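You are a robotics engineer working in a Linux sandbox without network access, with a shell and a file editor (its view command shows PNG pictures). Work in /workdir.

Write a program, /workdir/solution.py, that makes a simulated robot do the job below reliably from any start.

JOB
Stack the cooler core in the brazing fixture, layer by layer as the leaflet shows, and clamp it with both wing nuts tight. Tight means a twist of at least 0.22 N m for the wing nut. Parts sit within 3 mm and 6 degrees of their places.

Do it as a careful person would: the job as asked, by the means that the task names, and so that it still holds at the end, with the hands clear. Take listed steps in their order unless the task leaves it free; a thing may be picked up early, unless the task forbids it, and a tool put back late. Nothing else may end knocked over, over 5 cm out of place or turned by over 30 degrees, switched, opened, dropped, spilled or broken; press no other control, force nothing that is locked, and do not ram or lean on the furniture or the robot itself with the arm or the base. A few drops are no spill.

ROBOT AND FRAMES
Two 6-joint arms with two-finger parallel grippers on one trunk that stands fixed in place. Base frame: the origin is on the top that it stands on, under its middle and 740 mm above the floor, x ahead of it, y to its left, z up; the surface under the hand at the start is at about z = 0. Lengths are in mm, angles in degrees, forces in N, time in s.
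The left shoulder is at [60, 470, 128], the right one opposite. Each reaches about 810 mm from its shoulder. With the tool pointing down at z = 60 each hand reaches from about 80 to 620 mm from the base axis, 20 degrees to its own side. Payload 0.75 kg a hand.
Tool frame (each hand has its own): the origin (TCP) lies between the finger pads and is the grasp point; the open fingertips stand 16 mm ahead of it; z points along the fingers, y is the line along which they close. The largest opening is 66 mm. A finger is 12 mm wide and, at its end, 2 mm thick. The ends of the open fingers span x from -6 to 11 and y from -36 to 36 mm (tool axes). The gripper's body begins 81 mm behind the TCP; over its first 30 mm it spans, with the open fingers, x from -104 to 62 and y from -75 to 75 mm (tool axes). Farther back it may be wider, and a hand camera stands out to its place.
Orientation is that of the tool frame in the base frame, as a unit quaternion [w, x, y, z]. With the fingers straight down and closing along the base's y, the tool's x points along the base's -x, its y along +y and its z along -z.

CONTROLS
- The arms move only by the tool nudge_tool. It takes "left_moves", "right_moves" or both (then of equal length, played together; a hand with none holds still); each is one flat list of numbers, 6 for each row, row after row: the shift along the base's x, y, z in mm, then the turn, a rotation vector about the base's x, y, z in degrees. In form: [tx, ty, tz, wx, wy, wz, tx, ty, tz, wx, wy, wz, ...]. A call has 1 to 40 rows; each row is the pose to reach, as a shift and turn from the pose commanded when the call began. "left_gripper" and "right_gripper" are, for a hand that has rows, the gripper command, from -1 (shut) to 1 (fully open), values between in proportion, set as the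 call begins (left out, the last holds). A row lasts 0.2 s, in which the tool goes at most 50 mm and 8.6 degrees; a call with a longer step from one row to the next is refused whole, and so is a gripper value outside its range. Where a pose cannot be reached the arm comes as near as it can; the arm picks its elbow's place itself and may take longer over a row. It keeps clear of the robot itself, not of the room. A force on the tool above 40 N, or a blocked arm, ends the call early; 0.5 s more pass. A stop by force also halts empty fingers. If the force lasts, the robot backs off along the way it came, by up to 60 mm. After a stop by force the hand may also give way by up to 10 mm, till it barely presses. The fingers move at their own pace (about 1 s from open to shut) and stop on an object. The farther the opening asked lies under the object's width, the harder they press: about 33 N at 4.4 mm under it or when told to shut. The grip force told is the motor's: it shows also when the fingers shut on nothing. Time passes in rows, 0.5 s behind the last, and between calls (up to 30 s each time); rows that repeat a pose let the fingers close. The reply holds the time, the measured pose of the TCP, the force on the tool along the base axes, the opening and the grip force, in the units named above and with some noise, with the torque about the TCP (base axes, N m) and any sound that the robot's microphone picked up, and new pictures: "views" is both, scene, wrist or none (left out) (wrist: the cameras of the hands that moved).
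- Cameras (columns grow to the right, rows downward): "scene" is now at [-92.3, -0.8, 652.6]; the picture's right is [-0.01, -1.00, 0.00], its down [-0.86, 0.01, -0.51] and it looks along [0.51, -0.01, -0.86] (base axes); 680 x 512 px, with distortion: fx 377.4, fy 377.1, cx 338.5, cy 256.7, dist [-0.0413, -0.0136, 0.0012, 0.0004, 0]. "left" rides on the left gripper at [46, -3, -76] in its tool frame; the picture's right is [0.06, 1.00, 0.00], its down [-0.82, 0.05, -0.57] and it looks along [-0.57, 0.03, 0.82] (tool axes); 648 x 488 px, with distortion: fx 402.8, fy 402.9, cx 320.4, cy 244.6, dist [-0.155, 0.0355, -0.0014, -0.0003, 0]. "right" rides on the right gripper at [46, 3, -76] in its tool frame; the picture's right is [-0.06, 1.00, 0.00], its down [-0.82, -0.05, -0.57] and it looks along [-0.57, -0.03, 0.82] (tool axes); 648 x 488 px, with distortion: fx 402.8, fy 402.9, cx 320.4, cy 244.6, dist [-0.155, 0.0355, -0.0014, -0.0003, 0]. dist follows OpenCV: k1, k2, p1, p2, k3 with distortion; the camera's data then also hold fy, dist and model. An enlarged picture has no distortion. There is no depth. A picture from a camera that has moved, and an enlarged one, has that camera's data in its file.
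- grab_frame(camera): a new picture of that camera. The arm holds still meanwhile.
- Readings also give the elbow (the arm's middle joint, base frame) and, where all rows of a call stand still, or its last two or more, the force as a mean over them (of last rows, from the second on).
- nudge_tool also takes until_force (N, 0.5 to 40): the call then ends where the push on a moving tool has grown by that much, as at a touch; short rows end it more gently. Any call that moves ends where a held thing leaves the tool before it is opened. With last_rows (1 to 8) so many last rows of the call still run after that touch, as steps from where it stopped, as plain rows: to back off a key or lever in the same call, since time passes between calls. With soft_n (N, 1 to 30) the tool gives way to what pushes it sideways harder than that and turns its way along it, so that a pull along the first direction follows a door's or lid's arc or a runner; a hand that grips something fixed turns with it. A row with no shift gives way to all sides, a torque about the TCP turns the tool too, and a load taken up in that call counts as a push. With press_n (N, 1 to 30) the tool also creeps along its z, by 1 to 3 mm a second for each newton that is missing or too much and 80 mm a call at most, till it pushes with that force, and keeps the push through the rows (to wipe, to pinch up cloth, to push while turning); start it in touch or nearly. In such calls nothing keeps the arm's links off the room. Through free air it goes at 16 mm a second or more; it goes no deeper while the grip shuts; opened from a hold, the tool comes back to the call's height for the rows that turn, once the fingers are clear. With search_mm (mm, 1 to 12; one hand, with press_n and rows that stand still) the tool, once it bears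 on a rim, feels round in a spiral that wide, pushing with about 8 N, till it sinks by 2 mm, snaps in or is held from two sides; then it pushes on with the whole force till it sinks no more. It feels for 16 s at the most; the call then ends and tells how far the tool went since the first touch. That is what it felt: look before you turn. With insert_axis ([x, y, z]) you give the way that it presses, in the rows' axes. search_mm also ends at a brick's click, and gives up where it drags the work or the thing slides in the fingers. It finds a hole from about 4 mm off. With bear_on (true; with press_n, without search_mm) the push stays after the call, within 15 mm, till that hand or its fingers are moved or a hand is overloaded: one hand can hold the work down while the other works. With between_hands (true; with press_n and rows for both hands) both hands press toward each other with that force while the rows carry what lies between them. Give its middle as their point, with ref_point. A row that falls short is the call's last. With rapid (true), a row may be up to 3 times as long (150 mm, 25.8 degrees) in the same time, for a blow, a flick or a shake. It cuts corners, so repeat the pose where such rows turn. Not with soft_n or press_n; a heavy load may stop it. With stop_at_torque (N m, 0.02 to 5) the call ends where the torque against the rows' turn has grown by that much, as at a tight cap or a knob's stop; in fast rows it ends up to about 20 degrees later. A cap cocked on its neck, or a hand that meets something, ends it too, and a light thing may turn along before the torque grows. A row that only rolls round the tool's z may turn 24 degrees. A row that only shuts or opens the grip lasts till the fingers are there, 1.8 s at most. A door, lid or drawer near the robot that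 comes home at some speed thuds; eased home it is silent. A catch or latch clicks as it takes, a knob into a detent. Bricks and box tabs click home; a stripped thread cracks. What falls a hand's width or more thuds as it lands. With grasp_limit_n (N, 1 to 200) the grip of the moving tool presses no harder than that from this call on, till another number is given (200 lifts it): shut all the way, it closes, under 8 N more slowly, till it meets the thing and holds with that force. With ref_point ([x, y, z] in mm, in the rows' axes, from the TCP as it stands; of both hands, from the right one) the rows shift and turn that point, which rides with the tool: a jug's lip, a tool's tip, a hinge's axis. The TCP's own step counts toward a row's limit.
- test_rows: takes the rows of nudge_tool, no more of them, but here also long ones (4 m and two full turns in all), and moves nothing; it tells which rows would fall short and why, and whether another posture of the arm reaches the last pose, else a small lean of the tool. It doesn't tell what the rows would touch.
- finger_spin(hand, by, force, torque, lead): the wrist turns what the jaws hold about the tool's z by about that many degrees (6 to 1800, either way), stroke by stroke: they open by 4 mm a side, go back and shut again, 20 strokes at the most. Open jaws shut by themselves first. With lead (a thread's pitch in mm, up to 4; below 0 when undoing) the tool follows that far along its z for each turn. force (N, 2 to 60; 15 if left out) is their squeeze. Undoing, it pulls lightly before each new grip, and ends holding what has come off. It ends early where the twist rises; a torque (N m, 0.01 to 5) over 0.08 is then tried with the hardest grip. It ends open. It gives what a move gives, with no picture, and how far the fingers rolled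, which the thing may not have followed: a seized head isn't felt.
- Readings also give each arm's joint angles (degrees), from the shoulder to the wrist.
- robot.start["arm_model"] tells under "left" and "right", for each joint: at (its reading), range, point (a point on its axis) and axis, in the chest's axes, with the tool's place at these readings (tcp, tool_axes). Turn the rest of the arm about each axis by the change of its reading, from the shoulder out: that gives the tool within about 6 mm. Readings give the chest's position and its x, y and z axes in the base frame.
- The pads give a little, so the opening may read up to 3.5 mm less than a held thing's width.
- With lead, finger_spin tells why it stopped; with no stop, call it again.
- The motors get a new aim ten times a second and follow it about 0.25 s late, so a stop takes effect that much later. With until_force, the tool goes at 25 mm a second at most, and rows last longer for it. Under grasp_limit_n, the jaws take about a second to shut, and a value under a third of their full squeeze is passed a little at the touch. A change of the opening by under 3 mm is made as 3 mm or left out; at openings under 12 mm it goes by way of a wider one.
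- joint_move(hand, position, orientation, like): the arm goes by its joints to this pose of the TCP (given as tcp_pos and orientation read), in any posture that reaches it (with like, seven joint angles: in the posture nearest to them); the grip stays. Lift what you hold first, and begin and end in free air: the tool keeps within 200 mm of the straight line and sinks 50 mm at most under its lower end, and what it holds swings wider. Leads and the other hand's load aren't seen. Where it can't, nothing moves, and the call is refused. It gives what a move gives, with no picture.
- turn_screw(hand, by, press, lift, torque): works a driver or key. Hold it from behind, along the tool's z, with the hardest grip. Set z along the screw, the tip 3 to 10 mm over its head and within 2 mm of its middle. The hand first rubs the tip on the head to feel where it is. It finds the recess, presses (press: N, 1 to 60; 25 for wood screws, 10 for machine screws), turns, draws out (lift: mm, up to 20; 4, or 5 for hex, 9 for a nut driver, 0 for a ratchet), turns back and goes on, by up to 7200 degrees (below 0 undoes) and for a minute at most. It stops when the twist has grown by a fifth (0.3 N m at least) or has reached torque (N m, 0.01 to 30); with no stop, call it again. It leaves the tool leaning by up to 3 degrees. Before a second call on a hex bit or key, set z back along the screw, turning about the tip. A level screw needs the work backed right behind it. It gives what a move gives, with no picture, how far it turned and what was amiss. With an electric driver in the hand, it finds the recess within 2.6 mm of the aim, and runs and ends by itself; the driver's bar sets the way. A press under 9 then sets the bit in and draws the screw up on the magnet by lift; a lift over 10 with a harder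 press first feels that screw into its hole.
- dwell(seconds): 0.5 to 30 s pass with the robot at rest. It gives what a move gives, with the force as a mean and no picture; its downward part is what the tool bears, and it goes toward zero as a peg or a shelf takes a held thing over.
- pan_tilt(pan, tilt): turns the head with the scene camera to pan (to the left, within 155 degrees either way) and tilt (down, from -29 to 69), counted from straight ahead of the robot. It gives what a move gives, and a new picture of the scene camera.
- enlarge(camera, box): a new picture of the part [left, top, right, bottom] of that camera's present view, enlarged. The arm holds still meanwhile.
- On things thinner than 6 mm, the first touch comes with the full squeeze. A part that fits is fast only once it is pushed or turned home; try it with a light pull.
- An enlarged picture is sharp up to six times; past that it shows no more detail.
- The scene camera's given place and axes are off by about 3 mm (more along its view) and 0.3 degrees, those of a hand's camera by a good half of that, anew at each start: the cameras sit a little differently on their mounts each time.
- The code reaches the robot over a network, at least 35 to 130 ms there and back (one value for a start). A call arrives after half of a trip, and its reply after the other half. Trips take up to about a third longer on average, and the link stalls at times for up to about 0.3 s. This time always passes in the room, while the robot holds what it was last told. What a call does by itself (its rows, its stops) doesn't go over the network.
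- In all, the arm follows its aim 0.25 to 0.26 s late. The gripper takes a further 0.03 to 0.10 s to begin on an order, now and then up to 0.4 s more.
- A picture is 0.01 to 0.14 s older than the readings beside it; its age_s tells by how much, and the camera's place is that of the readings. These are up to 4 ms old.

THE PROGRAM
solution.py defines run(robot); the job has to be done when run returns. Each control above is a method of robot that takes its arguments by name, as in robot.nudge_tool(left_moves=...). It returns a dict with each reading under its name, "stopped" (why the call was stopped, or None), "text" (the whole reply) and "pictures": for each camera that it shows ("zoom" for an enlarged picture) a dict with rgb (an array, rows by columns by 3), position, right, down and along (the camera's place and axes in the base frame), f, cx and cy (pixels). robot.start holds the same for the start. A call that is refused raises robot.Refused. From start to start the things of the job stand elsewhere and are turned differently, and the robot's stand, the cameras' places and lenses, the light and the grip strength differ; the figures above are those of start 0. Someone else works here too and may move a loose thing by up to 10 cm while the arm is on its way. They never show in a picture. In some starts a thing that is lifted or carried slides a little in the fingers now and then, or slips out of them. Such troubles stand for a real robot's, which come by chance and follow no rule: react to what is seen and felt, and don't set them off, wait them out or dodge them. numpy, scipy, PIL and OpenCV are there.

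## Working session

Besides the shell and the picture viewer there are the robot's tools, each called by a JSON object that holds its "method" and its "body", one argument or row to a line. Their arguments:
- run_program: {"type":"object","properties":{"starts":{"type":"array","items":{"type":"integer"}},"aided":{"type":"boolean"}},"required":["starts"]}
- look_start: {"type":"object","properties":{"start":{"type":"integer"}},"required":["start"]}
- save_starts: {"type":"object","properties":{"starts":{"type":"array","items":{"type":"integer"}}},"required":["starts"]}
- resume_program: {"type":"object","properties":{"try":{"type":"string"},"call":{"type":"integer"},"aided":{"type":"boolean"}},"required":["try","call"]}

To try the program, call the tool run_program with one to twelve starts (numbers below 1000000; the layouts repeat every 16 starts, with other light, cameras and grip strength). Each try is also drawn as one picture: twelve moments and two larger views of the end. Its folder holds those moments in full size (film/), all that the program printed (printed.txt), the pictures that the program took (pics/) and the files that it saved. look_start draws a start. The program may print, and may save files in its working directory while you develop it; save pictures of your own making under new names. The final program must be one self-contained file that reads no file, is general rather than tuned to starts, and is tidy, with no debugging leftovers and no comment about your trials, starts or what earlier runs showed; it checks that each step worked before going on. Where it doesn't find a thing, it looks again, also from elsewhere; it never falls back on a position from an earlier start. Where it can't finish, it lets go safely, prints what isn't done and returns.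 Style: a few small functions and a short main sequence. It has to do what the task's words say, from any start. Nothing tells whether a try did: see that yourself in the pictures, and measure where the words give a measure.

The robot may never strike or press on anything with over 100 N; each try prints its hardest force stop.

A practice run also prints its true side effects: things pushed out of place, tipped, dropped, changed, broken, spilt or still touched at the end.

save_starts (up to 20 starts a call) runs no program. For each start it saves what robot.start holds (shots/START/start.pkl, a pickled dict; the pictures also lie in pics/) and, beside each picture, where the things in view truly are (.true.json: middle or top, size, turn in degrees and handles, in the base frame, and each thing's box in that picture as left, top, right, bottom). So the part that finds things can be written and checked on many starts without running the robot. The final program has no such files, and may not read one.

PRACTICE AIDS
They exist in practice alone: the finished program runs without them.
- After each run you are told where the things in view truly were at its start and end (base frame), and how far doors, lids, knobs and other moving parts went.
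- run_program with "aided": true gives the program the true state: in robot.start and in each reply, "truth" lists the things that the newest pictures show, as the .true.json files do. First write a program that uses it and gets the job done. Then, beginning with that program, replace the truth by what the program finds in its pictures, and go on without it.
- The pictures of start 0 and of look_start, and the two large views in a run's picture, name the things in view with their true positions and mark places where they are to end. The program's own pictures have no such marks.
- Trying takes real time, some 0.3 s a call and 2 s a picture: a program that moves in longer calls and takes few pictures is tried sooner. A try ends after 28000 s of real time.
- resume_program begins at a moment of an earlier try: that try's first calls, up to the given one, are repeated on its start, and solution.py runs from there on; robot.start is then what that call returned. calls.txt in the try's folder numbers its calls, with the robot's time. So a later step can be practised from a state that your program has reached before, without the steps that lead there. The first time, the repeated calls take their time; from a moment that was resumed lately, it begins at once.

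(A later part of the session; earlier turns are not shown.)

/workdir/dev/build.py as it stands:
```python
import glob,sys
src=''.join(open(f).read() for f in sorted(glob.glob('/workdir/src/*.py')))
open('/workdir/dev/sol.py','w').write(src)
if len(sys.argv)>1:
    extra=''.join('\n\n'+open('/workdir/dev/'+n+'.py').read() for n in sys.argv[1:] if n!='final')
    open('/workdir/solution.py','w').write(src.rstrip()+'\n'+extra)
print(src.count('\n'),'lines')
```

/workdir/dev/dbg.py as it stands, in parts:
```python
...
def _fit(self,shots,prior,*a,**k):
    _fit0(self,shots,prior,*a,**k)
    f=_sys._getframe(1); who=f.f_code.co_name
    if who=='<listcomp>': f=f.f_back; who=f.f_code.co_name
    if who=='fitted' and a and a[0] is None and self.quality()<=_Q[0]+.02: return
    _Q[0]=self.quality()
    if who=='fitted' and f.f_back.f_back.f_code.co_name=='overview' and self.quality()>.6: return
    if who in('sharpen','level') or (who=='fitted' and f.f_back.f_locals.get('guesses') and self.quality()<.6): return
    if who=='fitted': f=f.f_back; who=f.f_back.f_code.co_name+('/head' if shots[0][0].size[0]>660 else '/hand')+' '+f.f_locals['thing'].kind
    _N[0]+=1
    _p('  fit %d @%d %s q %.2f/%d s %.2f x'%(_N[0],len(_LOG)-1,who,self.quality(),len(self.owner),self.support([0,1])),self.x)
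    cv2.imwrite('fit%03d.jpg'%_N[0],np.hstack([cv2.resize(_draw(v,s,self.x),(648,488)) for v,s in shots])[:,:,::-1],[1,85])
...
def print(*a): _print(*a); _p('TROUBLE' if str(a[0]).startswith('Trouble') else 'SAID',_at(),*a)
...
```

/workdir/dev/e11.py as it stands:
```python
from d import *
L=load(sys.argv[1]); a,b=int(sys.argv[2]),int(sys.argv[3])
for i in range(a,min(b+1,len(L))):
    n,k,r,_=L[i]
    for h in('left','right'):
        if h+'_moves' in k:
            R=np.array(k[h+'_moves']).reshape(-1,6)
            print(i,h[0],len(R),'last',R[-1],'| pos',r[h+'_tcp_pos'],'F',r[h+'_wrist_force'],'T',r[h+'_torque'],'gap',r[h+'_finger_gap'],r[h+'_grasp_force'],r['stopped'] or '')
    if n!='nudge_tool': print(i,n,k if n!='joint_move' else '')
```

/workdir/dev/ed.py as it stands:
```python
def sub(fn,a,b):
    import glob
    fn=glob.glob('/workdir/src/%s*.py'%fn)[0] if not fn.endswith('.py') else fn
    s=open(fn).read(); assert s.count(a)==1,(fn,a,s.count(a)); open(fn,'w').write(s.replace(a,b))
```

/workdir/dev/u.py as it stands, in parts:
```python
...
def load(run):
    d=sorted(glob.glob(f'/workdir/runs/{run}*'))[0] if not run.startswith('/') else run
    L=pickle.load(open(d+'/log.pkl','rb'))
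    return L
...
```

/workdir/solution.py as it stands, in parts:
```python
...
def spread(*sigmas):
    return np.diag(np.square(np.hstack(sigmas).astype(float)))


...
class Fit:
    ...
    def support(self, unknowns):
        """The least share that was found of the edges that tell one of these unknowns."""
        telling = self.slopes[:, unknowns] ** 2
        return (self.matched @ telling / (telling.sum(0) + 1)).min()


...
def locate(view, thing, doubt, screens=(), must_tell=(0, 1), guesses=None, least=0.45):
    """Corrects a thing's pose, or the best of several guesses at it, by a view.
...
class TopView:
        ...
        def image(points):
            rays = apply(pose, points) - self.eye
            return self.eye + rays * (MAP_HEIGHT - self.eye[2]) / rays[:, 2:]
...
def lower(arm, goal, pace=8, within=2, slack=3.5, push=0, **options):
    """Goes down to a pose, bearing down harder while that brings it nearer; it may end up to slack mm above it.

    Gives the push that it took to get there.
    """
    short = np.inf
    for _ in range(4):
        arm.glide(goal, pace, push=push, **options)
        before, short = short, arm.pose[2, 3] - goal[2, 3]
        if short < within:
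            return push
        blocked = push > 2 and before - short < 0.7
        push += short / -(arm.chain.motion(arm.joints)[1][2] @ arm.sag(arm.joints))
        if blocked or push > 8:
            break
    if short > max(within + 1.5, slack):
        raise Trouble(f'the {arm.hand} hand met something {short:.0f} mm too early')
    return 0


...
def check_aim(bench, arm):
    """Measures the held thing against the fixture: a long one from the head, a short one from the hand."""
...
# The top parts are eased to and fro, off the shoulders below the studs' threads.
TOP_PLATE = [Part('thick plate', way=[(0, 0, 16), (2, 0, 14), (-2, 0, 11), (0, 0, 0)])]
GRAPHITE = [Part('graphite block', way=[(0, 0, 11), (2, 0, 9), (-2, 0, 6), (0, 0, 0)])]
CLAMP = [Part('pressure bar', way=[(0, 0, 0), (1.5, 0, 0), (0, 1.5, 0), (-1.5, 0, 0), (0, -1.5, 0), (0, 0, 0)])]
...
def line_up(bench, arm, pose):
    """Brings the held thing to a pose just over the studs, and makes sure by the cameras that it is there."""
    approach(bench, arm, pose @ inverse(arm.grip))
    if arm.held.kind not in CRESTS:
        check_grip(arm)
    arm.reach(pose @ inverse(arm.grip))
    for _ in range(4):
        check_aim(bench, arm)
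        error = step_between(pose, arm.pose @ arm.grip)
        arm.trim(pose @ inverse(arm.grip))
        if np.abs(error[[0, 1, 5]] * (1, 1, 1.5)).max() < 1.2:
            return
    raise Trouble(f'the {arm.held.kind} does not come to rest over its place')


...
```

```bash
cd /workdir/runs; for r in 045_start240 045_start246 045_start248; do grep -B9 "too early" $r/trace.txt | cut -c1-130; echo; done; grep -B14 "come to rest" 045_start251/trace.txt | cut -c1-130
```

```text
  top 9.5
  lower z1 [-1.1 -0.8 -0.4 -0.  -0.1 -0.1] @724
  trim z1 [ 0.4 -0.5 -0.3  0.1 -0.4 -0.1] @725
 took gap 27.9 force 33.0 @726 t1377
  fit 131 @733 check_grip/hand pressure bar q 0.97/166 s 0.94 x [-0.7  0.1 -2.7 -0.1  0.1  0.1]
  trim z102 [ 1.  -1.7 -0.5 -0.6 -0.4  0.2] @738
  fit 132 @739 check_grip/hand pressure bar q 0.99/163 s 0.98 x [-0.3 -0.1 -0.7 -0.1 -0.6  0.1]
  fit 133 @740 check_aim/head pressure bar q 1.00/208 s 1.00 x [ 0.3  0.1  0.3 -0.2  0.4 -0.1]
  trim z102 [ 0.8 -0.1  0.9 -0.   0.  -0. ] @744
TROUBLE @745 t1411 Trouble: the left hand met something 23 mm too early.

  top 13.0
  lower z5 [ 1.8  1.9 -0.2  0.3 -0.2  0.2] @521
  trim z5 [-0.6 -0.   0.4 -0.2  0.4  0.1] @523
 took gap 53.5 force 9.5 @524 t789
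  fit 89 @531 check_grip/hand thin sheet q 1.00/154 s 0.99 x [ 0.3 -0.  -0.3 -0.2 -0.1 -0.2]
  trim z99 [-0.4 -0.3  0.4  0.3  0.5 -0. ] @536
  fit 90 @537 check_grip/hand thin sheet q 1.00/154 s 0.99 x [ 0. -0.  0. -0.  0. -0.]
  fit 91 @538 check_aim/head thin sheet q 0.77/160 s 0.66 x [-1.4  0.9  0.  -0.  -0.3  0. ]
  trim z99 [ 0.1  0.4 -2.6 -0.2  0.6 -0.1] @542
TROUBLE @544 t826 Trouble: the right hand met something 7 mm too early.

  top 8.5
  lower z0 [ 1.1 -1.5  1.8 -0.2 -0.1  0.2] @682
  trim z2 [ 0.4  0.1 -0.   0.2  0.1 -0. ] @683
 took gap 53.6 force 19.1 @684 t1325
  fit 135 @691 check_grip/hand graphite block q 0.99/140 s 0.94 x [-2.   0.1  1.1 -0.1 -0.   0.3]
  trim z101 [ 0.3  0.3  0.6 -0.1 -0.3 -0.1] @694
  fit 136 @695 check_grip/hand graphite block q 1.00/141 s 0.99 x [-0.1  0.   0.  -0.1 -0.  -0. ]
  fit 137 @696 check_aim/head graphite block q 1.00/180 s 1.00 x [-0.3  0.3  0.2 -0.2 -0.   0. ]
  trim z100 [ 0.   0.5  0.3 -0.1  0.4  0. ] @698
TROUBLE @700 t1354 Trouble: the left hand met something 9 mm too early.

  fit 62 @263 check_grip/hand thin sheet q 1.00/152 s 0.99 x [-0.5 -0.  -0.1  0.2 -0.6 -0.1]
  trim z99 [-0.2  0.9  0.8  0.2  0.1  0. ] @268
  fit 63 @269 check_grip/hand thin sheet q 0.99/152 s 0.96 x [ 0.3 -0.  -0.   0.1  0.1 -0. ]
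  fit 64 @270 check_aim/head thin sheet q 0.88/123 s 0.80 x [-0.8  1.1  0.3 -0.2 -0.2  0.1]
  trim z99 [0.3 1.2 1.4 0.1 0.2 0. ] @274
  fit 65 @275 check_grip/hand thin sheet q 1.00/151 s 0.97 x [ 0.7 -1.1 -0.3  0.1  0.2 -0.1]
  fit 66 @276 check_aim/head thin sheet q 0.81/124 s 0.70 x [-0.7  0.8  0.2 -0.1 -0.  -0. ]
  trim z99 [-1.2 -1.6 -1.3 -0.1 -0.2 -0. ] @280
  fit 67 @281 check_grip/hand thin sheet q 1.00/151 s 0.99 x [ 0.6 -0.8 -0.2  0.1  0.   0. ]
  fit 68 @282 check_aim/head thin sheet q 0.93/122 s 0.89 x [-0.6  1.2  0.2 -0.2 -0.2  0.1]
  trim z99 [-0.7 -0.7  1.6 -0.  -0.4  0.2] @286
  fit 69 @287 check_grip/hand thin sheet q 0.99/151 s 0.96 x [ 0.6 -1.2 -0.3  0.1  0.2 -0.1]
  fit 70 @288 check_aim/head thin sheet q 0.89/122 s 0.83 x [-0.6  0.9  0.2 -0.2 -0.  -0.1]
  trim z99 [-0.3 -0.4  0.2  0.2 -0.3  0. ] @292
TROUBLE @292 t529 Trouble: the thin sheet does not come to rest over its place.
```

```bash
cd /workdir/dev; python3 e11.py 045_start248 697 702 | cut -c1-200; python3 e11.py 045_start246 541 545 | cut -c1-200;  python3 e11.py 045_start240 743 747 | cut -c1-200; grep -A12 "9 mm too early" ../runs/045_start248/trace.txt | cut -c1-130;  grep -A8 "7 mm too early" ../runs/045_start246/trace.txt | cut -c1-130
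```

```text
697 l 5 last [-0.44 -0.48 -0.04 -0.16  0.01  0.01] | pos [258.7, 13.4, 117.1] F [-1.6, 5.3, -3.7] T [-0.13, -0.1, -0.01] gap 53.6 19.7 
698 l 5 last [ 0.13 -0.56 -0.46 -0.07  0.16 -0.01] | pos [258.3, 12.8, 116.0] F [-3.0, 6.3, -4.4] T [-0.14, -0.1, 0.0] gap 53.6 19.9 
699 l 11 last [  0.49  -1.57 -32.13   0.14  -0.35   0.  ] | pos [259.0, 9.5, 92.2] F [2.4, -6.1, 7.9] T [0.29, 0.23, 0.04] gap 53.6 20.0 
700 l 6 last [-0.  0. -0. -0. -0. -0.] | pos [259.0, 9.6, 92.0] F [1.0, -1.9, 5.1] T [0.09, 0.11, 0.0] gap 53.6 19.7 
701 l 7 last [ 0.44 -1.56 34.93 -1.28 -0.38  0.17] | pos [258.8, 10.3, 117.5] F [-0.3, 2.3, -3.3] T [-0.12, 0.03, -0.02] gap 53.6 19.9 
702 l 6 last [-0.4   1.15 21.84 -0.04 -0.03  0.06] | pos [258.5, 10.9, 139.3] F [-2.3, 6.8, -5.7] T [-0.2, -0.01, -0.01] gap 53.6 19.6 
541 r 5 last [-0.22 -0.52 -1.47 -0.24  0.03 -0.04] | pos [257.2, 65.5, 117.1] F [6.2, 12.2, 2.6] T [-0.15, 0.12, 0.02] gap 53.5 10.3 
542 r 5 last [ 0.17  0.57 -0.61  0.18 -0.06 -0.  ] | pos [257.1, 65.2, 115.4] F [-0.2, -0.2, -2.3] T [0.13, -0.01, -0.01] gap 53.5 9.9 
543 r 16 last [  0.99   1.65 -58.72   0.09  -0.6   -0.66] | pos [256.5, 67.5, 65.3] F [-3.9, -8.0, -0.2] T [0.13, -0.08, -0.05] gap 53.5 10.1 
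544 r 6 last [-0.  0.  0. -0.  0.  0.] | pos [256.7, 67.5, 65.2] F [-1.7, -4.7, -0.8] T [0.09, -0.09, 0.08] gap 53.5 10.0 
545 l 2 last [0. 0. 0. 0. 0. 0.] | pos [230.5, 517.0, 259.8] F [0.3, 1.6, 1.7] T [-0.08, 0.0, -0.02] gap 30.8 0.1 
743 l 5 last [ 0.1  -0.11  0.48  0.12  0.16  0.02] | pos [265.1, 66.1, 117.8] F [-1.4, 5.7, -6.4] T [-0.1, -0.08, -0.02] gap 27.9 32.5 
744 l 5 last [ 0.    0.19  0.35  0.16 -0.07 -0.  ] | pos [266.0, 67.1, 118.7] F [-0.2, 1.1, -4.4] T [0.13, 0.13, -0.03] gap 27.9 33.1 
745 l 11 last [  0.02  -1.7  -33.59  -0.07  -0.11  -0.27] | pos [266.9, 61.3, 107.1] F [1.3, -3.5, 17.3] T [0.3, 0.27, 0.03] gap 27.9 33.1 
746 l 6 last [ 1.78 -4.87 34.19 -2.93 -1.43  0.19] | pos [267.2, 60.2, 117.9] F [3.1, -6.1, -3.6] T [0.12, 0.04, -0.04] gap 27.9 33.1 
747 l 6 last [-0.18  0.19 21.74 -0.19 -0.1   0.26] | pos [267.9, 59.7, 138.5] F [0.0, -0.6, -6.6] T [-0.08, -0.06, 0.02] gap 27.9 32.6 
TROUBLE @700 t1354 Trouble: the left hand met something 9 mm too early.
  lower z32 [ 1.7 -2.4  3.5 -0.4 -0.4 -0.1] @707
  lower z2 [ 0.3 -0.6  0.9 -0.1  0.1  0.1] @709
survey @725 t1395 missing []
== graphite block @725 t1395
 take left graphite block [379.1  36.5   0. ] yaw -104 hold [0.  0.  1.5] lean 0 cost 0.0  to [259.1  18.2  58.8] @725 t1395
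  fit 138 @728 take_bearings q 0.85/566 s 0.84 x [ 0.3  0.3  0.3 -0.   0.1 -0. ]
  lower z32 [ 0.8 -1.1  2.9 -0.3 -0.2  0. ] @729
  fit 139 @730 look_at/hand graphite block q 0.95/124 s 0.95 x [-0.3 -0.2 -0.9 -0.  -0.1 -0.2]
  top 9.1
  lower z1 [ 0.7  0.2  1.5 -0.1 -0.1 -0.1] @732
  trim z2 [ 0.7  0.2 -0.  -0.1 -0.1 -0.1] @732
 took gap 53.6 force 19.3 @733 t1415
TROUBLE @544 t826 Trouble: the right hand met something 7 mm too early.
  lower z36 [-0.5  2.1  1.6  0.2 -0.   0.3] @552
  lower z6 [ 1.4  1.3  1.9  0.1 -0.2 -0.2] @554
survey @570 t865 missing []
== thin sheet @570 t865
 take right thin sheet [ 423.2 -202.7   12. ] yaw 88 hold [ 0.   0.  -6.6] lean 5 cost 0.5  to [259.6  67.9  49.3] @570 t865
  fit 92 @573 take_bearings q 0.85/567 s 0.68 x [ 0.2  0.2  0.  -0.  -0.1  0. ]
  lower z35 [ 0.2 -1.   1.5  0.1 -0.3 -0. ] @574
  fit 93 @575 look_at/hand thin sheet q 1.00/133 s 0.98 x [ 1.7 -1.3 -0.5  0.  -0.1  0.2]
```

```bash
cd /workdir/dev; cat > p22.py <<'EOF'
from ed import sub
sub('70', "way=[(0, 0, 16), (2, 0, 14), (-2, 0, 11), (0, 0, 0)]", "way=[(0, 0, 16), (3, 0, 14), (-3, 0, 11), (3, 0, 9), (0, 0, 0)]")
sub('70', "way=[(0, 0, 11), (2, 0, 9), (-2, 0, 6), (0, 0, 0)]", "way=[(0, 0, 13), (3, 0, 10), (-3, 0, 7), (3, 0, 4), (0, 0, 0)]")
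sub('70', '''    for _ in range(4):
        check_aim(bench, arm)''', '''    for limit in (1.2, 1.2, 1.6, 2):
        check_aim(bench, arm)''')
sub('70', "* (1, 1, 1.5)).max() < 1.2:", "* (1, 1, 1.5)).max() < limit:")
sub('dbg.py', '''    if who=='<listcomp>': f=f.f_back; who=f.f_code.co_name
''', '''    if who=='<listcomp>':
        if 'rest' in f.f_locals and (self.support([0])<=_Q2[0]+.05 or _Q2.__setitem__(0,self.support([0]))): return
        if 'guess' in f.f_locals: _Q2[0]=max(self.support([0]),_Q2[0]*(a and a[0] is None)) if len(prior)==6 else 0
        f=f.f_back; who=f.f_code.co_name
''')
sub('dbg.py', "_Q=[0]; ", "_Q=[0]; _Q2=[0]; ")
EOF
python3 p22.py; python3 build.py dbg x0; cat > /tmp/t.py <<'EOF'
import sys,os,pickle; sys.path.insert(0,'/workdir'); os.chdir('/tmp')
import solution as S; sys.modules['sol']=S
C=pickle.load(open('/tmp/long.pkl','rb')); S._LOG.append(0)
run,n,t,scr,v,fx=[c for c in C if c[0]=='045_start243'][1]; v.image=v.image.astype('float32')
def stack_part(): S.locate(v,t,S.spread(5,2,1,1,1,1.5),scr)
stack_part(); print('\n'.join(S._OUT))
EOF
python3 /tmp/t.py
```

```text
1852 lines
  fit 1 @0 stack_part/head long bar q 0.95/186 s 0.59 x [ 0.8 -0.3 -0.1  0.3 -0.1  0.2]
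  fit 2 @0 stack_part/head long bar q 0.95/186 s 0.58 x [ 0.8 -0.2 -0.1  0.3 -0.1  0.2]
  fit 3 @0 stack_part/head long bar q 0.95/186 s 0.59 x [ 0.7 -0.2 -0.1  0.3 -0.1  0.2]
  fit 4 @0 stack_part/head long bar q 0.99/185 s 0.99 x [-4.9 -0.3  0.   0.3 -0.   0.2]
  fit 5 @0 stack_part/head long bar q 0.99/187 s 0.99 x [-4.4 -0.3  0.   0.3  0.1  0.3]
  fit 6 @0 stack_part/head long bar q 0.92/187 s 0.10 x [-1.9 -0.3 -0.1  0.3 -0.1  0.2]
  fit 7 @0 stack_part/head long bar q 0.95/186 s 0.59 x [ 0.7 -0.2 -0.1  0.3 -0.1  0.2]
  fit 8 @0 stack_part/head long bar q 0.95/186 s 0.59 x [ 0.8 -0.2 -0.1  0.3 -0.1  0.2]
  fit 9 @0 stack_part/head long bar q 0.90/187 s 0.34 x [ 4.1 -0.3 -0.   0.3 -0.   0.2]
  fit 10 @0 stack_part/head long bar q 0.91/186 s 0.34 x [ 4.2 -0.2 -0.1  0.3 -0.1  0.2]
  fit 11 @0 stack_part/head long bar q 0.87/187 s 0.00 x [ 0.  -0.3 -0.1  0.3 -0.1  0.2]
  fit 12 @0 stack_part/head long bar q 0.87/184 s 0.00 x [ 0.  -0.3 -0.1  0.3 -0.1  0.2]
```

```bash
cd /workdir/dev; python3 -V; cat > p23.py <<'EOF'
from ed import sub
sub('dbg.py', '''    if who=='<listcomp>':
        if 'rest' in f.f_locals and (self.support([0])<=_Q2[0]+.05 or _Q2.__setitem__(0,self.support([0]))): return
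        if 'guess' in f.f_locals: _Q2[0]=max(self.support([0]),_Q2[0]*(a and a[0] is None)) if len(prior)==6 else 0
        f=f.f_back; who=f.f_code.co_name
''', '''    if who=='<listcomp>': f=f.f_back; who=f.f_code.co_name
    if who=='fitted':
        if 'rest' in f.f_locals and self.support([0])<=_Q2[0]+.05: return
        _Q2[0]=max(self.support([0]),_Q2[0]*(a[0] is None))
''')
EOF
python3 p23.py; python3 build.py dbg x0; python3 /tmp/t.py
```

```text
Python 3.13.15
1852 lines
  fit 1 @0 stack_part/head long bar q 0.95/186 s 0.59 x [ 0.8 -0.3 -0.1  0.3 -0.1  0.2]
  fit 2 @0 stack_part/head long bar q 0.99/185 s 0.99 x [-4.9 -0.3  0.   0.3 -0.   0.2]
```

{"method": "run_program", "body": {
  "starts": [252,253,254,255,256,257,258,259,260,261,262,263]
}}

```text
start 252: the program ran to its end; ended at 2150 s after 1082 calls; force stops 5, the hardest at 51 N; side effects: none; picture: runs/048_start252/film.png
truly, at the start (base frame, mm): thick side plate middle [491.0, -172.0, 15.0], turned -91.0 degrees; short bar middle [175.0, -158.0, 5.0], turned -7.0 degrees; short bar middle [126.0, 37.0, 5.0], turned 29.0 degrees; wide fin middle [318.0, 317.0, 5.0], turned 86.0 degrees; thin parting sheet middle [406.0, -170.0, 13.0], turned -91.0 degrees; long bar middle [509.0, 402.0, 5.0], turned 130.0 degrees; long bar middle [450.0, 218.0, 5.0], turned -85.0 degrees; narrow fin middle [397.0, 250.0, 5.0], turned -89.0 degrees; thin parting sheet middle [321.0, -168.0, 13.0], turned -91.0 degrees; short bar middle [570.0, 261.0, 5.0], turned -158.0 degrees; short bar middle [538.0, 133.0, 5.0], turned -120.0 degrees; wide fin middle [135.0, 275.0, 5.0], turned 80.0 degrees; thick side plate middle [236.0, -165.0, 15.0], turned -91.0 degrees; graphite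 block middle [463.0, 28.0, 5.0], turned 89.0 degrees; pressure bar middle [586.0, -17.0, 5.0], turned 102.0 degrees; wing nut middle [320.0, -303.0, 10.0], turned 37.0 degrees
truly, at the end (base frame, mm): thick side plate middle [260.0, 70.0, 52.0], turned 90.0 degrees; short bar middle [261.0, 145.0, 22.0], turned -90.0 degrees; wide fin middle [261.0, 70.0, 45.0], turned -90.0 degrees; thin parting sheet middle [261.0, 70.0, 39.0], turned 90.0 degrees; long bar middle [238.0, 68.0, 33.0], turned -90.0 degrees; thin parting sheet middle [261.0, 70.0, 28.0], turned 90.0 degrees; short bar middle [261.0, 144.0, 45.0], turned -90.0 degrees; wide fin middle [260.0, 69.0, 22.0], turned -90.0 degrees; thick side plate middle [261.0, 69.0, 14.0], turned 90.0 degrees; graphite block middle [260.0, 69.0, 59.0], turned -90.0 degrees; pressure bar middle [260.0, 69.0, 69.0], turned -90.0 degrees; wing nut middle [215.0, 165.0, 21.0], turned -97.0 degrees; wing nut middle [260.0, -15.0, 92.0], turned 90.0 degrees; short threaded boss middle [245.0, 540.0, 12.0], turned 0.0 degrees; star knob middle [320.0, 540.0, 14.0], turned 0.0 degrees; foot plate middle [245.0, 622.0, 8.0], turned -90.0 degrees
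Trouble: the wing nut slipped out of the left hand.
Trouble: the left hand met something 8 mm too early.
Trouble: the left arm was stopped: stopped in row 7 (left hand): the force on the tool passed its limit at 51 N (the readings are from after the stop); the commanded pose is now the measured one.
Trouble: the left arm was stopped: stopped in row 6 (left hand): the force on the tool passed its limit at 45 N (the readings are from after the stop); the commanded pose is now the measured one.
Trouble: the left hand met something 8 mm too early.
Trouble: the left hand met something 8 mm too early.
Trouble: the left arm was stopped: stopped in row 6 (left hand): the force on the tool passed its limit at 49 N (the readings are from after the stop); the commanded pose is now the measured one.
Trouble: the left arm was stopped: stopped in row 7 (left hand): the force on the tool passed its limit at 48 N (the readings are from after the stop); the commanded pose is now the measured one.
Trouble: the left arm was stopped: stopped in row 7 (left hand): the force on the tool passed its limit at 48 N (the readings are from after the stop); the commanded pose is now the measured one.
Giving up. Not done: put the left wing nut on; run the right wing nut down; tighten the left wing nut; tighten the right wing nut; check the left wing nut again.
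calls 1083 real 2276 s

start 253: the program ran to its end; ended at 2336 s after 1267 calls; force stops 0; side effects: none; picture: runs/048_start253/film.png
truly, at the start (base frame, mm): thick side plate middle [491.0, -207.0, 15.0], turned -84.0 degrees; short bar middle [556.0, -165.0, 5.0], turned -180.0 degrees; short bar middle [47.0, -151.0, 5.0], turned 20.0 degrees; wide fin middle [351.0, 287.0, 5.0], turned -80.0 degrees; thin parting sheet middle [406.0, -217.0, 13.0], turned -84.0 degrees; long bar middle [501.0, -38.0, 5.0], turned 42.0 degrees; long bar middle [163.0, 214.0, 5.0], turned 0.0 degrees; narrow fin middle [458.0, 313.0, 5.0], turned 89.0 degrees; thin parting sheet middle [322.0, -226.0, 13.0], turned -84.0 degrees; short bar middle [183.0, 115.0, 5.0], turned 9.0 degrees; short bar middle [220.0, 261.0, 5.0], turned 103.0 degrees; wide fin middle [150.0, 351.0, 5.0], turned 4.0 degrees; thick side plate middle [237.0, -236.0, 15.0], turned -84.0 degrees; graphite block middle [375.0, -15.0, 5.0], turned -85.0 degrees; pressure bar middle [434.0, 174.0, 5.0], turned 177.0 degrees; wing nut middle [374.0, -386.0, 10.0], turned -146.0 degrees
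truly, at the end (base frame, mm): thick side plate middle [261.0, 71.0, 52.0], turned 90.0 degrees; short bar middle [260.0, 146.0, 45.0], turned -90.0 degrees; wide fin middle [260.0, 69.0, 22.0], turned 90.0 degrees; thin parting sheet middle [261.0, 70.0, 39.0], turned 90.0 degrees; long bar middle [239.0, 71.0, 33.0], turned 90.0 degrees; long bar middle [282.0, 70.0, 33.0], turned -90.0 degrees; narrow fin middle [261.0, 70.0, 33.0], turned -90.0 degrees; thin parting sheet middle [261.0, 71.0, 28.0], turned 90.0 degrees; short bar middle [261.0, 145.0, 22.0], turned -90.0 degrees; wide fin middle [260.0, 70.0, 45.0], turned -90.0 degrees; thick side plate middle [260.0, 71.0, 14.0], turned 90.0 degrees; graphite block middle [260.0, 70.0, 60.0], turned 90.0 degrees; pressure bar middle [260.0, 71.0, 70.0], turned -90.0 degrees; wing nut middle [260.0, -14.0, 85.0], turned 70.0 degrees; wing nut middle [260.0, 155.0, 85.0], turned -112.0 degrees; short threaded boss middle [245.0, 540.0, 12.0], turned 0.0 degrees
Trouble: the right hand met something 5 mm too early.
Trouble: the right hand met something 5 mm too early.
Trouble: the right hand met something 8 mm too early.
The core is stacked and both wing nuts are tight.
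calls 1268 real 2253 s

start 254: the program ran to its end; ended at 2304 s after 1111 calls; force stops 0; side effects: none; picture: runs/048_start254/film.png
truly, at the start (base frame, mm): thick side plate middle [396.0, -228.0, 15.0], turned -93.0 degrees; short bar middle [328.0, -391.0, 5.0], turned -34.0 degrees; short bar middle [483.0, -202.0, 5.0], turned 57.0 degrees; wide fin middle [332.0, 305.0, 5.0], turned -90.0 degrees; thin parting sheet middle [311.0, -223.0, 13.0], turned -93.0 degrees; long bar middle [573.0, 386.0, 5.0], turned -137.0 degrees; long bar middle [547.0, 96.0, 5.0], turned 101.0 degrees; narrow fin middle [415.0, 333.0, 5.0], turned -78.0 degrees; thin parting sheet middle [226.0, -219.0, 13.0], turned -93.0 degrees; short bar middle [352.0, 175.0, 5.0], turned -111.0 degrees; short bar middle [431.0, 143.0, 5.0], turned -81.0 degrees; wide fin middle [197.0, 330.0, 5.0], turned -2.0 degrees; thick side plate middle [141.0, -214.0, 15.0], turned -93.0 degrees; graphite block middle [388.0, 31.0, 5.0], turned 89.0 degrees; pressure bar middle [494.0, 82.0, 5.0], turned -88.0 degrees; wing nut middle [467.0, -306.0, 10.0], turned -64.0 degrees
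truly, at the end (base frame, mm): thick side plate middle [260.0, 70.0, 52.0], turned 89.0 degrees; short bar middle [260.0, 144.0, 45.0], turned -90.0 degrees; wide fin middle [260.0, 69.0, 22.0], turned 90.0 degrees; thin parting sheet middle [261.0, 71.0, 39.0], turned 90.0 degrees; long bar middle [283.0, 69.0, 33.0], turned 90.0 degrees; long bar middle [238.0, 69.0, 33.0], turned -90.0 degrees; narrow fin middle [262.0, 69.0, 33.0], turned 90.0 degrees; thin parting sheet middle [260.0, 69.0, 28.0], turned 90.0 degrees; short bar middle [259.0, 145.0, 22.0], turned -91.0 degrees; wide fin middle [260.0, 69.0, 45.0], turned -90.0 degrees; thick side plate middle [260.0, 70.0, 14.0], turned -90.0 degrees; graphite block middle [260.0, 70.0, 60.0], turned -90.0 degrees; pressure bar middle [260.0, 70.0, 70.0], turned 90.0 degrees; wing nut middle [260.0, -15.0, 85.0], turned -169.0 degrees; wing nut middle [260.0, 155.0, 85.0], turned 70.0 degrees; short threaded boss middle [245.0, 540.0, 12.0], turned 0.0 degrees
Trouble: the thick plate slipped out of the right hand.
Trouble: the left hand met something 6 mm too early.
Trouble: the left hand met something 25 mm too early.
The core is stacked and both wing nuts are tight.
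calls 1112 real 2265 s

start 255: the program ran to its end; ended at 2249 s after 1071 calls; force stops 0; side effects: none; picture: runs/048_start255/film.png
truly, at the start (base frame, mm): thick side plate middle [519.0, -190.0, 15.0], turned -94.0 degrees; short bar middle [361.0, -51.0, 5.0], turned 115.0 degrees; short bar middle [281.0, -290.0, 5.0], turned 108.0 degrees; wide fin middle [315.0, 344.0, 5.0], turned -82.0 degrees; thin parting sheet middle [434.0, -184.0, 13.0], turned -94.0 degrees; long bar middle [571.0, 311.0, 5.0], turned -79.0 degrees; long bar middle [505.0, 340.0, 5.0], turned 83.0 degrees; narrow fin middle [415.0, 262.0, 5.0], turned -88.0 degrees; thin parting sheet middle [349.0, -179.0, 13.0], turned -94.0 degrees; short bar middle [502.0, -13.0, 5.0], turned -110.0 degrees; short bar middle [429.0, -60.0, 5.0], turned 58.0 degrees; wide fin middle [128.0, 288.0, 5.0], turned 70.0 degrees; thick side plate middle [264.0, -173.0, 15.0], turned -94.0 degrees; graphite block middle [423.0, 62.0, 5.0], turned -91.0 degrees; pressure bar middle [587.0, 100.0, 5.0], turned -96.0 degrees; wing nut middle [479.0, -307.0, 10.0], turned 94.0 degrees
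truly, at the end (base frame, mm): thick side plate middle [260.0, 70.0, 52.0], turned 90.0 degrees; short bar middle [261.0, 145.0, 22.0], turned 90.0 degrees; wide fin middle [260.0, 69.0, 45.0], turned 90.0 degrees; thin parting sheet middle [261.0, 70.0, 39.0], turned 90.0 degrees; long bar middle [239.0, 70.0, 33.0], turned 90.0 degrees; thin parting sheet middle [259.0, 69.0, 28.0], turned 90.0 degrees; short bar middle [261.0, 145.0, 45.0], turned 90.0 degrees; wide fin middle [261.0, 69.0, 22.0], turned -90.0 degrees; thick side plate middle [261.0, 69.0, 14.0], turned 90.0 degrees; graphite block middle [260.0, 70.0, 60.0], turned 90.0 degrees; pressure bar middle [260.0, 71.0, 70.0], turned -90.0 degrees; wing nut middle [260.0, 155.0, 85.0], turned -164.0 degrees; wing nut middle [260.0, -15.0, 85.0], turned 77.0 degrees; short threaded boss middle [245.0, 540.0, 12.0], turned 0.0 degrees; star knob middle [320.0, 540.0, 14.0], turned 0.0 degrees; foot plate middle [245.0, 622.0, 8.0], turned -90.0 degrees
Trouble: the left hand met something 24 mm too early.
Trouble: the thin sheet slipped out of the right hand.
The core is stacked and both wing nuts are tight.
calls 1072 real 2148 s

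start 256: the program ran to its end; ended at 1948 s after 941 calls; force stops 0; side effects: none; picture: runs/048_start256/film.png
truly, at the start (base frame, mm): thick side plate middle [502.0, -165.0, 15.0], turned -90.0 degrees; short bar middle [570.0, -140.0, 5.0], turned 46.0 degrees; short bar middle [128.0, -176.0, 5.0], turned -37.0 degrees; wide fin middle [321.0, 310.0, 5.0], turned -93.0 degrees; thin parting sheet middle [417.0, -165.0, 13.0], turned -90.0 degrees; long bar middle [513.0, 241.0, 5.0], turned -87.0 degrees; long bar middle [474.0, 468.0, 5.0], turned 2.0 degrees; narrow fin middle [423.0, 344.0, 5.0], turned -109.0 degrees; thin parting sheet middle [332.0, -165.0, 13.0], turned -90.0 degrees; short bar middle [260.0, 240.0, 5.0], turned 16.0 degrees; short bar middle [414.0, 182.0, 5.0], turned -53.0 degrees; wide fin middle [119.0, 282.0, 5.0], turned -96.0 degrees; thick side plate middle [247.0, -165.0, 15.0], turned -90.0 degrees; graphite block middle [404.0, 48.0, 5.0], turned -90.0 degrees; pressure bar middle [499.0, 44.0, 5.0], turned -80.0 degrees; wing nut middle [387.0, -440.0, 10.0], turned 47.0 degrees
truly, at the end (base frame, mm): thick side plate middle [260.0, 69.0, 52.0], turned 90.0 degrees; short bar middle [260.0, 145.0, 45.0], turned 90.0 degrees; wide fin middle [261.0, 69.0, 45.0], turned 90.0 degrees; thin parting sheet middle [260.0, 70.0, 39.0], turned 90.0 degrees; long bar middle [238.0, 70.0, 33.0], turned 90.0 degrees; thin parting sheet middle [259.0, 69.0, 28.0], turned 90.0 degrees; short bar middle [261.0, 145.0, 22.0], turned 90.0 degrees; wide fin middle [261.0, 69.0, 22.0], turned 90.0 degrees; thick side plate middle [261.0, 70.0, 14.0], turned 90.0 degrees; graphite block middle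 [260.0, 70.0, 60.0], turned 90.0 degrees; pressure bar middle [259.0, 71.0, 70.0], turned 90.0 degrees; wing nut middle [260.0, 155.0, 85.0], turned -176.0 degrees; wing nut middle [260.0, -15.0, 85.0], turned 72.0 degrees; short threaded boss middle [245.0, 540.0, 12.0], turned 0.0 degrees; star knob middle [320.0, 540.0, 14.0], turned 0.0 degrees; foot plate middle [245.0, 622.0, 8.0], turned -90.0 degrees
The core is stacked and both wing nuts are tight.
calls 942 real 2011 s

start 257: the program ran to its end; ended at 2079 s after 941 calls; force stops 0; side effects: none; picture: runs/048_start257/film.png
truly, at the start (base frame, mm): thick side plate middle [452.0, -215.0, 15.0], turned -90.0 degrees; short bar middle [378.0, -417.0, 5.0], turned 61.0 degrees; short bar middle [297.0, -396.0, 5.0], turned -128.0 degrees; wide fin middle [288.0, 302.0, 5.0], turned -83.0 degrees; thin parting sheet middle [367.0, -215.0, 13.0], turned -90.0 degrees; long bar middle [519.0, 333.0, 5.0], turned -152.0 degrees; long bar middle [438.0, 163.0, 5.0], turned -90.0 degrees; narrow fin middle [378.0, 288.0, 5.0], turned -94.0 degrees; thin parting sheet middle [282.0, -215.0, 13.0], turned -90.0 degrees; short bar middle [477.0, -94.0, 5.0], turned 65.0 degrees; short bar middle [400.0, -62.0, 5.0], turned 101.0 degrees; wide fin middle [145.0, 271.0, 5.0], turned -171.0 degrees; thick side plate middle [197.0, -215.0, 15.0], turned -90.0 degrees; graphite block middle [359.0, 52.0, 5.0], turned -80.0 degrees; pressure bar middle [505.0, 88.0, 5.0], turned 110.0 degrees; wing nut middle [431.0, -340.0, 10.0], turned 50.0 degrees
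truly, at the end (base frame, mm): thick side plate middle [209.0, 20.0, 52.0], turned 90.0 degrees; short bar middle [210.0, 96.0, 45.0], turned -90.0 degrees; short bar middle [211.0, 95.0, 22.0], turned 90.0 degrees; wide fin middle [211.0, 19.0, 45.0], turned 90.0 degrees; thin parting sheet middle [210.0, 20.0, 39.0], turned 90.0 degrees; long bar middle [189.0, 21.0, 33.0], turned 90.0 degrees; long bar middle [233.0, 21.0, 33.0], turned 90.0 degrees; narrow fin middle [211.0, 19.0, 33.0], turned 90.0 degrees; thin parting sheet middle [210.0, 21.0, 28.0], turned 90.0 degrees; wide fin middle [211.0, 19.0, 22.0], turned 90.0 degrees; thick side plate middle [210.0, 21.0, 14.0], turned 90.0 degrees; graphite block middle [210.0, 19.0, 60.0], turned 89.0 degrees; pressure bar middle [211.0, 20.0, 70.0], turned -90.0 degrees; wing nut middle [210.0, -65.0, 85.0], turned -111.0 degrees; wing nut middle [210.0, 105.0, 85.0], turned 69.0 degrees; star knob middle [270.0, 490.0, 14.0], turned 0.0 degrees
Trouble: the short bar is not where it was.
The core is stacked and both wing nuts are tight.
calls 942 real 2038 s

start 258: the program ran to its end; ended at 1943 s after 967 calls; force stops 0; side effects: none; picture: runs/048_start258/film.png
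truly, at the start (base frame, mm): thick side plate middle [504.0, -233.0, 15.0], turned -85.0 degrees; short bar middle [78.0, -349.0, 5.0], turned -14.0 degrees; short bar middle [286.0, -401.0, 5.0], turned 139.0 degrees; wide fin middle [323.0, 276.0, 5.0], turned 95.0 degrees; thin parting sheet middle [420.0, -241.0, 13.0], turned -85.0 degrees; long bar middle [592.0, 223.0, 5.0], turned -108.0 degrees; long bar middle [181.0, 284.0, 5.0], turned -125.0 degrees; narrow fin middle [440.0, 222.0, 5.0], turned -87.0 degrees; thin parting sheet middle [335.0, -249.0, 13.0], turned -85.0 degrees; short bar middle [339.0, 13.0, 5.0], turned 19.0 degrees; short bar middle [555.0, 58.0, 5.0], turned 111.0 degrees; wide fin middle [93.0, 117.0, 5.0], turned 9.0 degrees; thick side plate middle [250.0, -256.0, 15.0], turned -85.0 degrees; graphite block middle [436.0, -19.0, 5.0], turned -62.0 degrees; pressure bar middle [111.0, -77.0, 5.0], turned 91.0 degrees; wing nut middle [454.0, -361.0, 10.0], turned -150.0 degrees
truly, at the end (base frame, mm): thick side plate middle [260.0, -30.0, 52.0], turned 90.0 degrees; wide fin middle [260.0, -31.0, 45.0], turned -90.0 degrees; thin parting sheet middle [259.0, -30.0, 39.0], turned 90.0 degrees; long bar middle [237.0, -29.0, 33.0], turned -90.0 degrees; long bar middle [283.0, -30.0, 33.0], turned -90.0 degrees; narrow fin middle [261.0, -30.0, 33.0], turned 90.0 degrees; thin parting sheet middle [260.0, -31.0, 28.0], turned 90.0 degrees; short bar middle [261.0, 44.0, 22.0], turned 89.0 degrees; short bar middle [259.0, 45.0, 45.0], turned 90.0 degrees; wide fin middle [260.0, -31.0, 22.0], turned -90.0 degrees; thick side plate middle [260.0, -30.0, 14.0], turned 90.0 degrees; graphite block middle [259.0, -31.0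, 60.0], turned -90.0 degrees; pressure bar middle [259.0, -31.0, 70.0], turned -90.0 degrees; wing nut middle [260.0, -115.0, 85.0], turned 11.0 degrees; wing nut middle [260.0, 55.0, 85.0], turned -168.0 degrees; foot plate middle [245.0, 522.0, 8.0], turned -90.0 degrees
The core is stacked and both wing nuts are tight.
calls 968 real 1947 s

start 259: the program ran to its end; ended at 1992 s after 969 calls; force stops 0; side effects: none; picture: runs/048_start259/film.png
truly, at the start (base frame, mm): thick side plate middle [535.0, -147.0, 15.0], turned -82.0 degrees; short bar middle [478.0, -330.0, 5.0], turned -129.0 degrees; short bar middle [281.0, -352.0, 5.0], turned -155.0 degrees; wide fin middle [423.0, 132.0, 5.0], turned -98.0 degrees; thin parting sheet middle [451.0, -159.0, 13.0], turned -82.0 degrees; long bar middle [493.0, 300.0, 5.0], turned 95.0 degrees; long bar middle [460.0, 305.0, 5.0], turned -90.0 degrees; narrow fin middle [352.0, 362.0, 5.0], turned 35.0 degrees; thin parting sheet middle [367.0, -172.0, 13.0], turned -82.0 degrees; short bar middle [183.0, -302.0, 5.0], turned -87.0 degrees; short bar middle [381.0, -21.0, 5.0], turned -84.0 degrees; wide fin middle [106.0, 304.0, 5.0], turned 134.0 degrees; thick side plate middle [283.0, -185.0, 15.0], turned -82.0 degrees; graphite block middle [555.0, 159.0, 5.0], turned 88.0 degrees; pressure bar middle [496.0, 70.0, 5.0], turned -90.0 degrees; wing nut middle [361.0, -308.0, 10.0], turned -4.0 degrees
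truly, at the end (base frame, mm): thick side plate middle [259.0, 69.0, 52.0], turned -90.0 degrees; short bar middle [261.0, 145.0, 45.0], turned 90.0 degrees; wide fin middle [261.0, 68.0, 22.0], turned 90.0 degrees; thin parting sheet middle [260.0, 69.0, 39.0], turned 90.0 degrees; long bar middle [238.0, 70.0, 33.0], turned 90.0 degrees; thin parting sheet middle [260.0, 69.0, 28.0], turned 90.0 degrees; short bar middle [261.0, 144.0, 22.0], turned -90.0 degrees; wide fin middle [259.0, 69.0, 45.0], turned 90.0 degrees; thick side plate middle [260.0, 69.0, 14.0], turned 90.0 degrees; graphite block middle [260.0, 70.0, 60.0], turned 90.0 degrees; pressure bar middle [259.0, 70.0, 70.0], turned -90.0 degrees; wing nut middle [260.0, 154.0, 85.0], turned -166.0 degrees; wing nut middle [260.0, -15.0, 85.0], turned 70.0 degrees; short threaded boss middle [245.0, 540.0, 12.0], turned 0.0 degrees; star knob middle [320.0, 540.0, 14.0], turned 0.0 degrees; foot plate middle [245.0, 622.0, 8.0], turned -90.0 degrees
The core is stacked and both wing nuts are tight.
calls 970 real 2030 s

start 260: the program ran to its end; ended at 1848 s after 895 calls; force stops 0; side effects: none; picture: runs/048_start260/film.png
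truly, at the start (base frame, mm): thick side plate middle [395.0, -172.0, 15.0], turned -94.0 degrees; short bar middle [371.0, -355.0, 5.0], turned -47.0 degrees; short bar middle [320.0, -293.0, 5.0], turned -81.0 degrees; wide fin middle [224.0, 379.0, 5.0], turned -101.0 degrees; thin parting sheet middle [311.0, -165.0, 13.0], turned -94.0 degrees; long bar middle [607.0, 332.0, 5.0], turned -151.0 degrees; long bar middle [410.0, 204.0, 5.0], turned -2.0 degrees; narrow fin middle [406.0, 346.0, 5.0], turned 91.0 degrees; thin parting sheet middle [226.0, -159.0, 13.0], turned -94.0 degrees; short bar middle [477.0, 335.0, 5.0], turned 47.0 degrees; short bar middle [119.0, -6.0, 5.0], turned -58.0 degrees; wide fin middle [152.0, 233.0, 5.0], turned -177.0 degrees; thick side plate middle [141.0, -152.0, 15.0], turned -94.0 degrees; graphite block middle [390.0, 79.0, 5.0], turned -111.0 degrees; pressure bar middle [490.0, 39.0, 5.0], turned -87.0 degrees; wing nut middle [460.0, -324.0, 10.0], turned -68.0 degrees
truly, at the end (base frame, mm): thick side plate middle [259.0, 69.0, 52.0], turned 90.0 degrees; wide fin middle [261.0, 68.0, 22.0], turned -90.0 degrees; thin parting sheet middle [260.0, 69.0, 39.0], turned 90.0 degrees; long bar middle [240.0, 70.0, 33.0], turned -90.0 degrees; long bar middle [283.0, 71.0, 33.0], turned 90.0 degrees; thin parting sheet middle [260.0, 69.0, 28.0], turned 90.0 degrees; short bar middle [261.0, 145.0, 22.0], turned -90.0 degrees; short bar middle [261.0, 145.0, 45.0], turned -90.0 degrees; wide fin middle [261.0, 69.0, 45.0], turned 90.0 degrees; thick side plate middle [260.0, 70.0, 14.0], turned 90.0 degrees; graphite block middle [260.0, 70.0, 60.0], turned 90.0 degrees; pressure bar middle [260.0, 70.0,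 70.0], turned 90.0 degrees; wing nut middle [260.0, -15.0, 85.0], turned -111.0 degrees; wing nut middle [260.0, 154.0, 85.0], turned -102.0 degrees; short threaded boss middle [245.0, 540.0, 12.0], turned 0.0 degrees; star knob middle [320.0, 540.0, 14.0], turned 0.0 degrees
Trouble: the short bar is not where it was.
The core is stacked and both wing nuts are tight.
calls 896 real 1820 s

start 261: the program ran to its end; ended at 2037 s after 1047 calls; force stops 0; side effects: none; picture: runs/048_start261/film.png
truly, at the start (base frame, mm): thick side plate middle [564.0, -285.0, 15.0], turned -95.0 degrees; short bar middle [321.0, -383.0, 5.0], turned 76.0 degrees; short bar middle [79.0, -344.0, 5.0], turned -161.0 degrees; wide fin middle [311.0, 142.0, 5.0], turned -170.0 degrees; thin parting sheet middle [479.0, -278.0, 13.0], turned -95.0 degrees; long bar middle [572.0, 230.0, 5.0], turned -116.0 degrees; long bar middle [455.0, 229.0, 5.0], turned -106.0 degrees; narrow fin middle [380.0, 284.0, 5.0], turned -78.0 degrees; thin parting sheet middle [395.0, -270.0, 13.0], turned -95.0 degrees; short bar middle [106.0, 118.0, 5.0], turned 52.0 degrees; short bar middle [156.0, -85.0, 5.0], turned 54.0 degrees; wide fin middle [133.0, 301.0, 5.0], turned 18.0 degrees; thick side plate middle [310.0, -263.0, 15.0], turned -95.0 degrees; graphite block middle [389.0, -29.0, 5.0], turned -85.0 degrees; pressure bar middle [507.0, -60.0, 5.0], turned -97.0 degrees; wing nut middle [224.0, -350.0, 10.0], turned -117.0 degrees
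truly, at the end (base frame, mm): thick side plate middle [260.0, -30.0, 52.0], turned -90.0 degrees; short bar middle [260.0, 45.0, 45.0], turned 90.0 degrees; wide fin middle [260.0, -31.0, 22.0], turned -90.0 degrees; thin parting sheet middle [260.0, -29.0, 39.0], turned 90.0 degrees; long bar middle [239.0, -30.0, 33.0], turned 90.0 degrees; thin parting sheet middle [260.0, -29.0, 28.0], turned 90.0 degrees; short bar middle [261.0, 45.0, 22.0], turned -90.0 degrees; wide fin middle [261.0, -31.0, 45.0], turned 90.0 degrees; thick side plate middle [259.0, -30.0, 14.0], turned 90.0 degrees; graphite block middle [259.0, -30.0, 60.0], turned 90.0 degrees; pressure bar middle [260.0, -30.0, 70.0], turned -90.0 degrees; wing nut middle [260.0, 55.0, 85.0], turned -162.0 degrees; wing nut middle [260.0, -115.0, 85.0], turned -109.0 degrees; foot plate middle [245.0, 522.0, 8.0], turned -90.0 degrees; short threaded boss middle [245.0, 440.0, 12.0], turned 0.0 degrees; star knob middle [320.0, 440.0, 14.0], turned 0.0 degrees
Trouble: the wide fin slipped out of the left hand.
Trouble: the wide fin slipped out of the left hand.
Trouble: the pressure bar slipped out of the right hand.
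The core is stacked and both wing nuts are tight.
calls 1048 real 2150 s

start 262: the program ran to its end; ended at 2695 s after 1827 calls; force stops 0; side effects: none; picture: runs/048_start262/film.png
truly, at the start (base frame, mm): thick side plate middle [510.0, -206.0, 15.0], turned -92.0 degrees; short bar middle [523.0, 34.0, 5.0], turned -99.0 degrees; short bar middle [458.0, 39.0, 5.0], turned -176.0 degrees; wide fin middle [310.0, 337.0, 5.0], turned -78.0 degrees; thin parting sheet middle [425.0, -203.0, 13.0], turned -92.0 degrees; long bar middle [460.0, 278.0, 5.0], turned -87.0 degrees; long bar middle [550.0, 178.0, 5.0], turned 85.0 degrees; narrow fin middle [397.0, 341.0, 5.0], turned -87.0 degrees; thin parting sheet middle [340.0, -200.0, 13.0], turned -92.0 degrees; short bar middle [163.0, 253.0, 5.0], turned 60.0 degrees; short bar middle [169.0, 68.0, 5.0], turned 9.0 degrees; wide fin middle [205.0, 420.0, 5.0], turned 72.0 degrees; thick side plate middle [255.0, -197.0, 15.0], turned -92.0 degrees; graphite block middle [417.0, 121.0, 5.0], turned 2.0 degrees; pressure bar middle [604.0, 197.0, 5.0], turned 92.0 degrees; wing nut middle [248.0, -330.0, 10.0], turned -178.0 degrees
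truly, at the end (base frame, mm): thick side plate middle [259.0, 70.0, 52.0], turned 90.0 degrees; short bar middle [261.0, 145.0, 45.0], turned -90.0 degrees; wide fin middle [261.0, 69.0, 22.0], turned 90.0 degrees; thin parting sheet middle [259.0, 70.0, 39.0], turned 90.0 degrees; long bar middle [283.0, 70.0, 33.0], turned -90.0 degrees; long bar middle [238.0, 70.0, 33.0], turned -90.0 degrees; narrow fin middle [261.0, 70.0, 33.0], turned 90.0 degrees; thin parting sheet middle [260.0, 71.0, 28.0], turned -90.0 degrees; short bar middle [260.0, 145.0, 22.0], turned -90.0 degrees; wide fin middle [260.0, 69.0, 45.0], turned -90.0 degrees; thick side plate middle [261.0, 70.0, 14.0], turned 90.0 degrees; graphite block middle [260.0, 70.0, 60.0], turned -90.0 degrees; pressure bar middle [259.0, 69.0, 70.0], turned -90.0 degrees; wing nut middle [260.0, -15.0, 85.0], turned 77.0 degrees; wing nut middle [260.0, 155.0, 85.0], turned -107.0 degrees; short threaded boss middle [245.0, 540.0, 12.0], turned 0.0 degrees
Trouble: the wide fin slipped out of the left hand.
Trouble: the jaws closed to 0 mm on the wide fin.
Trouble: the left hand met something 12 mm too early.
Trouble: the wide fin does not lie in its place.
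Trouble: the thin sheet slipped out of the right hand.
Trouble: the long bar is not where it was.
The core is stacked and both wing nuts are tight.
calls 1828 real 2646 s

start 263: the program ran to its end; ended at 2100 s after 1013 calls; force stops 0; side effects: none; picture: runs/048_start263/film.png
truly, at the start (base frame, mm): thick side plate middle [436.0, -130.0, 15.0], turned -83.0 degrees; short bar middle [284.0, -291.0, 5.0], turned 142.0 degrees; short bar middle [323.0, -364.0, 5.0], turned -121.0 degrees; wide fin middle [322.0, 294.0, 5.0], turned -98.0 degrees; thin parting sheet middle [352.0, -139.0, 13.0], turned -83.0 degrees; long bar middle [529.0, 326.0, 5.0], turned 120.0 degrees; long bar middle [446.0, 318.0, 5.0], turned 92.0 degrees; narrow fin middle [400.0, 296.0, 5.0], turned -88.0 degrees; thin parting sheet middle [268.0, -149.0, 13.0], turned -83.0 degrees; short bar middle [429.0, -2.0, 5.0], turned 88.0 degrees; short bar middle [547.0, 211.0, 5.0], turned 2.0 degrees; wide fin middle [160.0, 264.0, 5.0], turned -3.0 degrees; thick side plate middle [183.0, -159.0, 15.0], turned -83.0 degrees; graphite block middle [377.0, 108.0, 5.0], turned -103.0 degrees; pressure bar middle [487.0, 91.0, 5.0], turned -89.0 degrees; wing nut middle [559.0, -355.0, 10.0], turned 47.0 degrees
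truly, at the end (base frame, mm): thick side plate middle [260.0, 70.0, 52.0], turned 90.0 degrees; short bar middle [261.0, 146.0, 45.0], turned -91.0 degrees; wide fin middle [260.0, 69.0, 45.0], turned 90.0 degrees; thin parting sheet middle [260.0, 70.0, 39.0], turned 90.0 degrees; long bar middle [237.0, 71.0, 33.0], turned -90.0 degrees; thin parting sheet middle [260.0, 70.0, 28.0], turned 90.0 degrees; short bar middle [260.0, 146.0, 22.0], turned 90.0 degrees; wide fin middle [260.0, 69.0, 22.0], turned 90.0 degrees; thick side plate middle [260.0, 71.0, 14.0], turned 90.0 degrees; graphite block middle [260.0, 70.0, 60.0], turned 90.0 degrees; pressure bar middle [260.0, 71.0, 70.0], turned -90.0 degrees; wing nut middle [260.0, 155.0, 85.0], turned -167.0 degrees; wing nut middle [260.0, -15.0, 85.0], turned 69.0 degrees; short threaded boss middle [245.0, 540.0, 12.0], turned 0.0 degrees; star knob middle [320.0, 540.0, 14.0], turned 0.0 degrees; foot plate middle [245.0, 622.0, 8.0], turned -90.0 degrees
Trouble: the left hand met something 23 mm too early.
Trouble: the left hand met something 17 mm too early.
The core is stacked and both wing nuts are tight.
calls 1014 real 2096 s
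```

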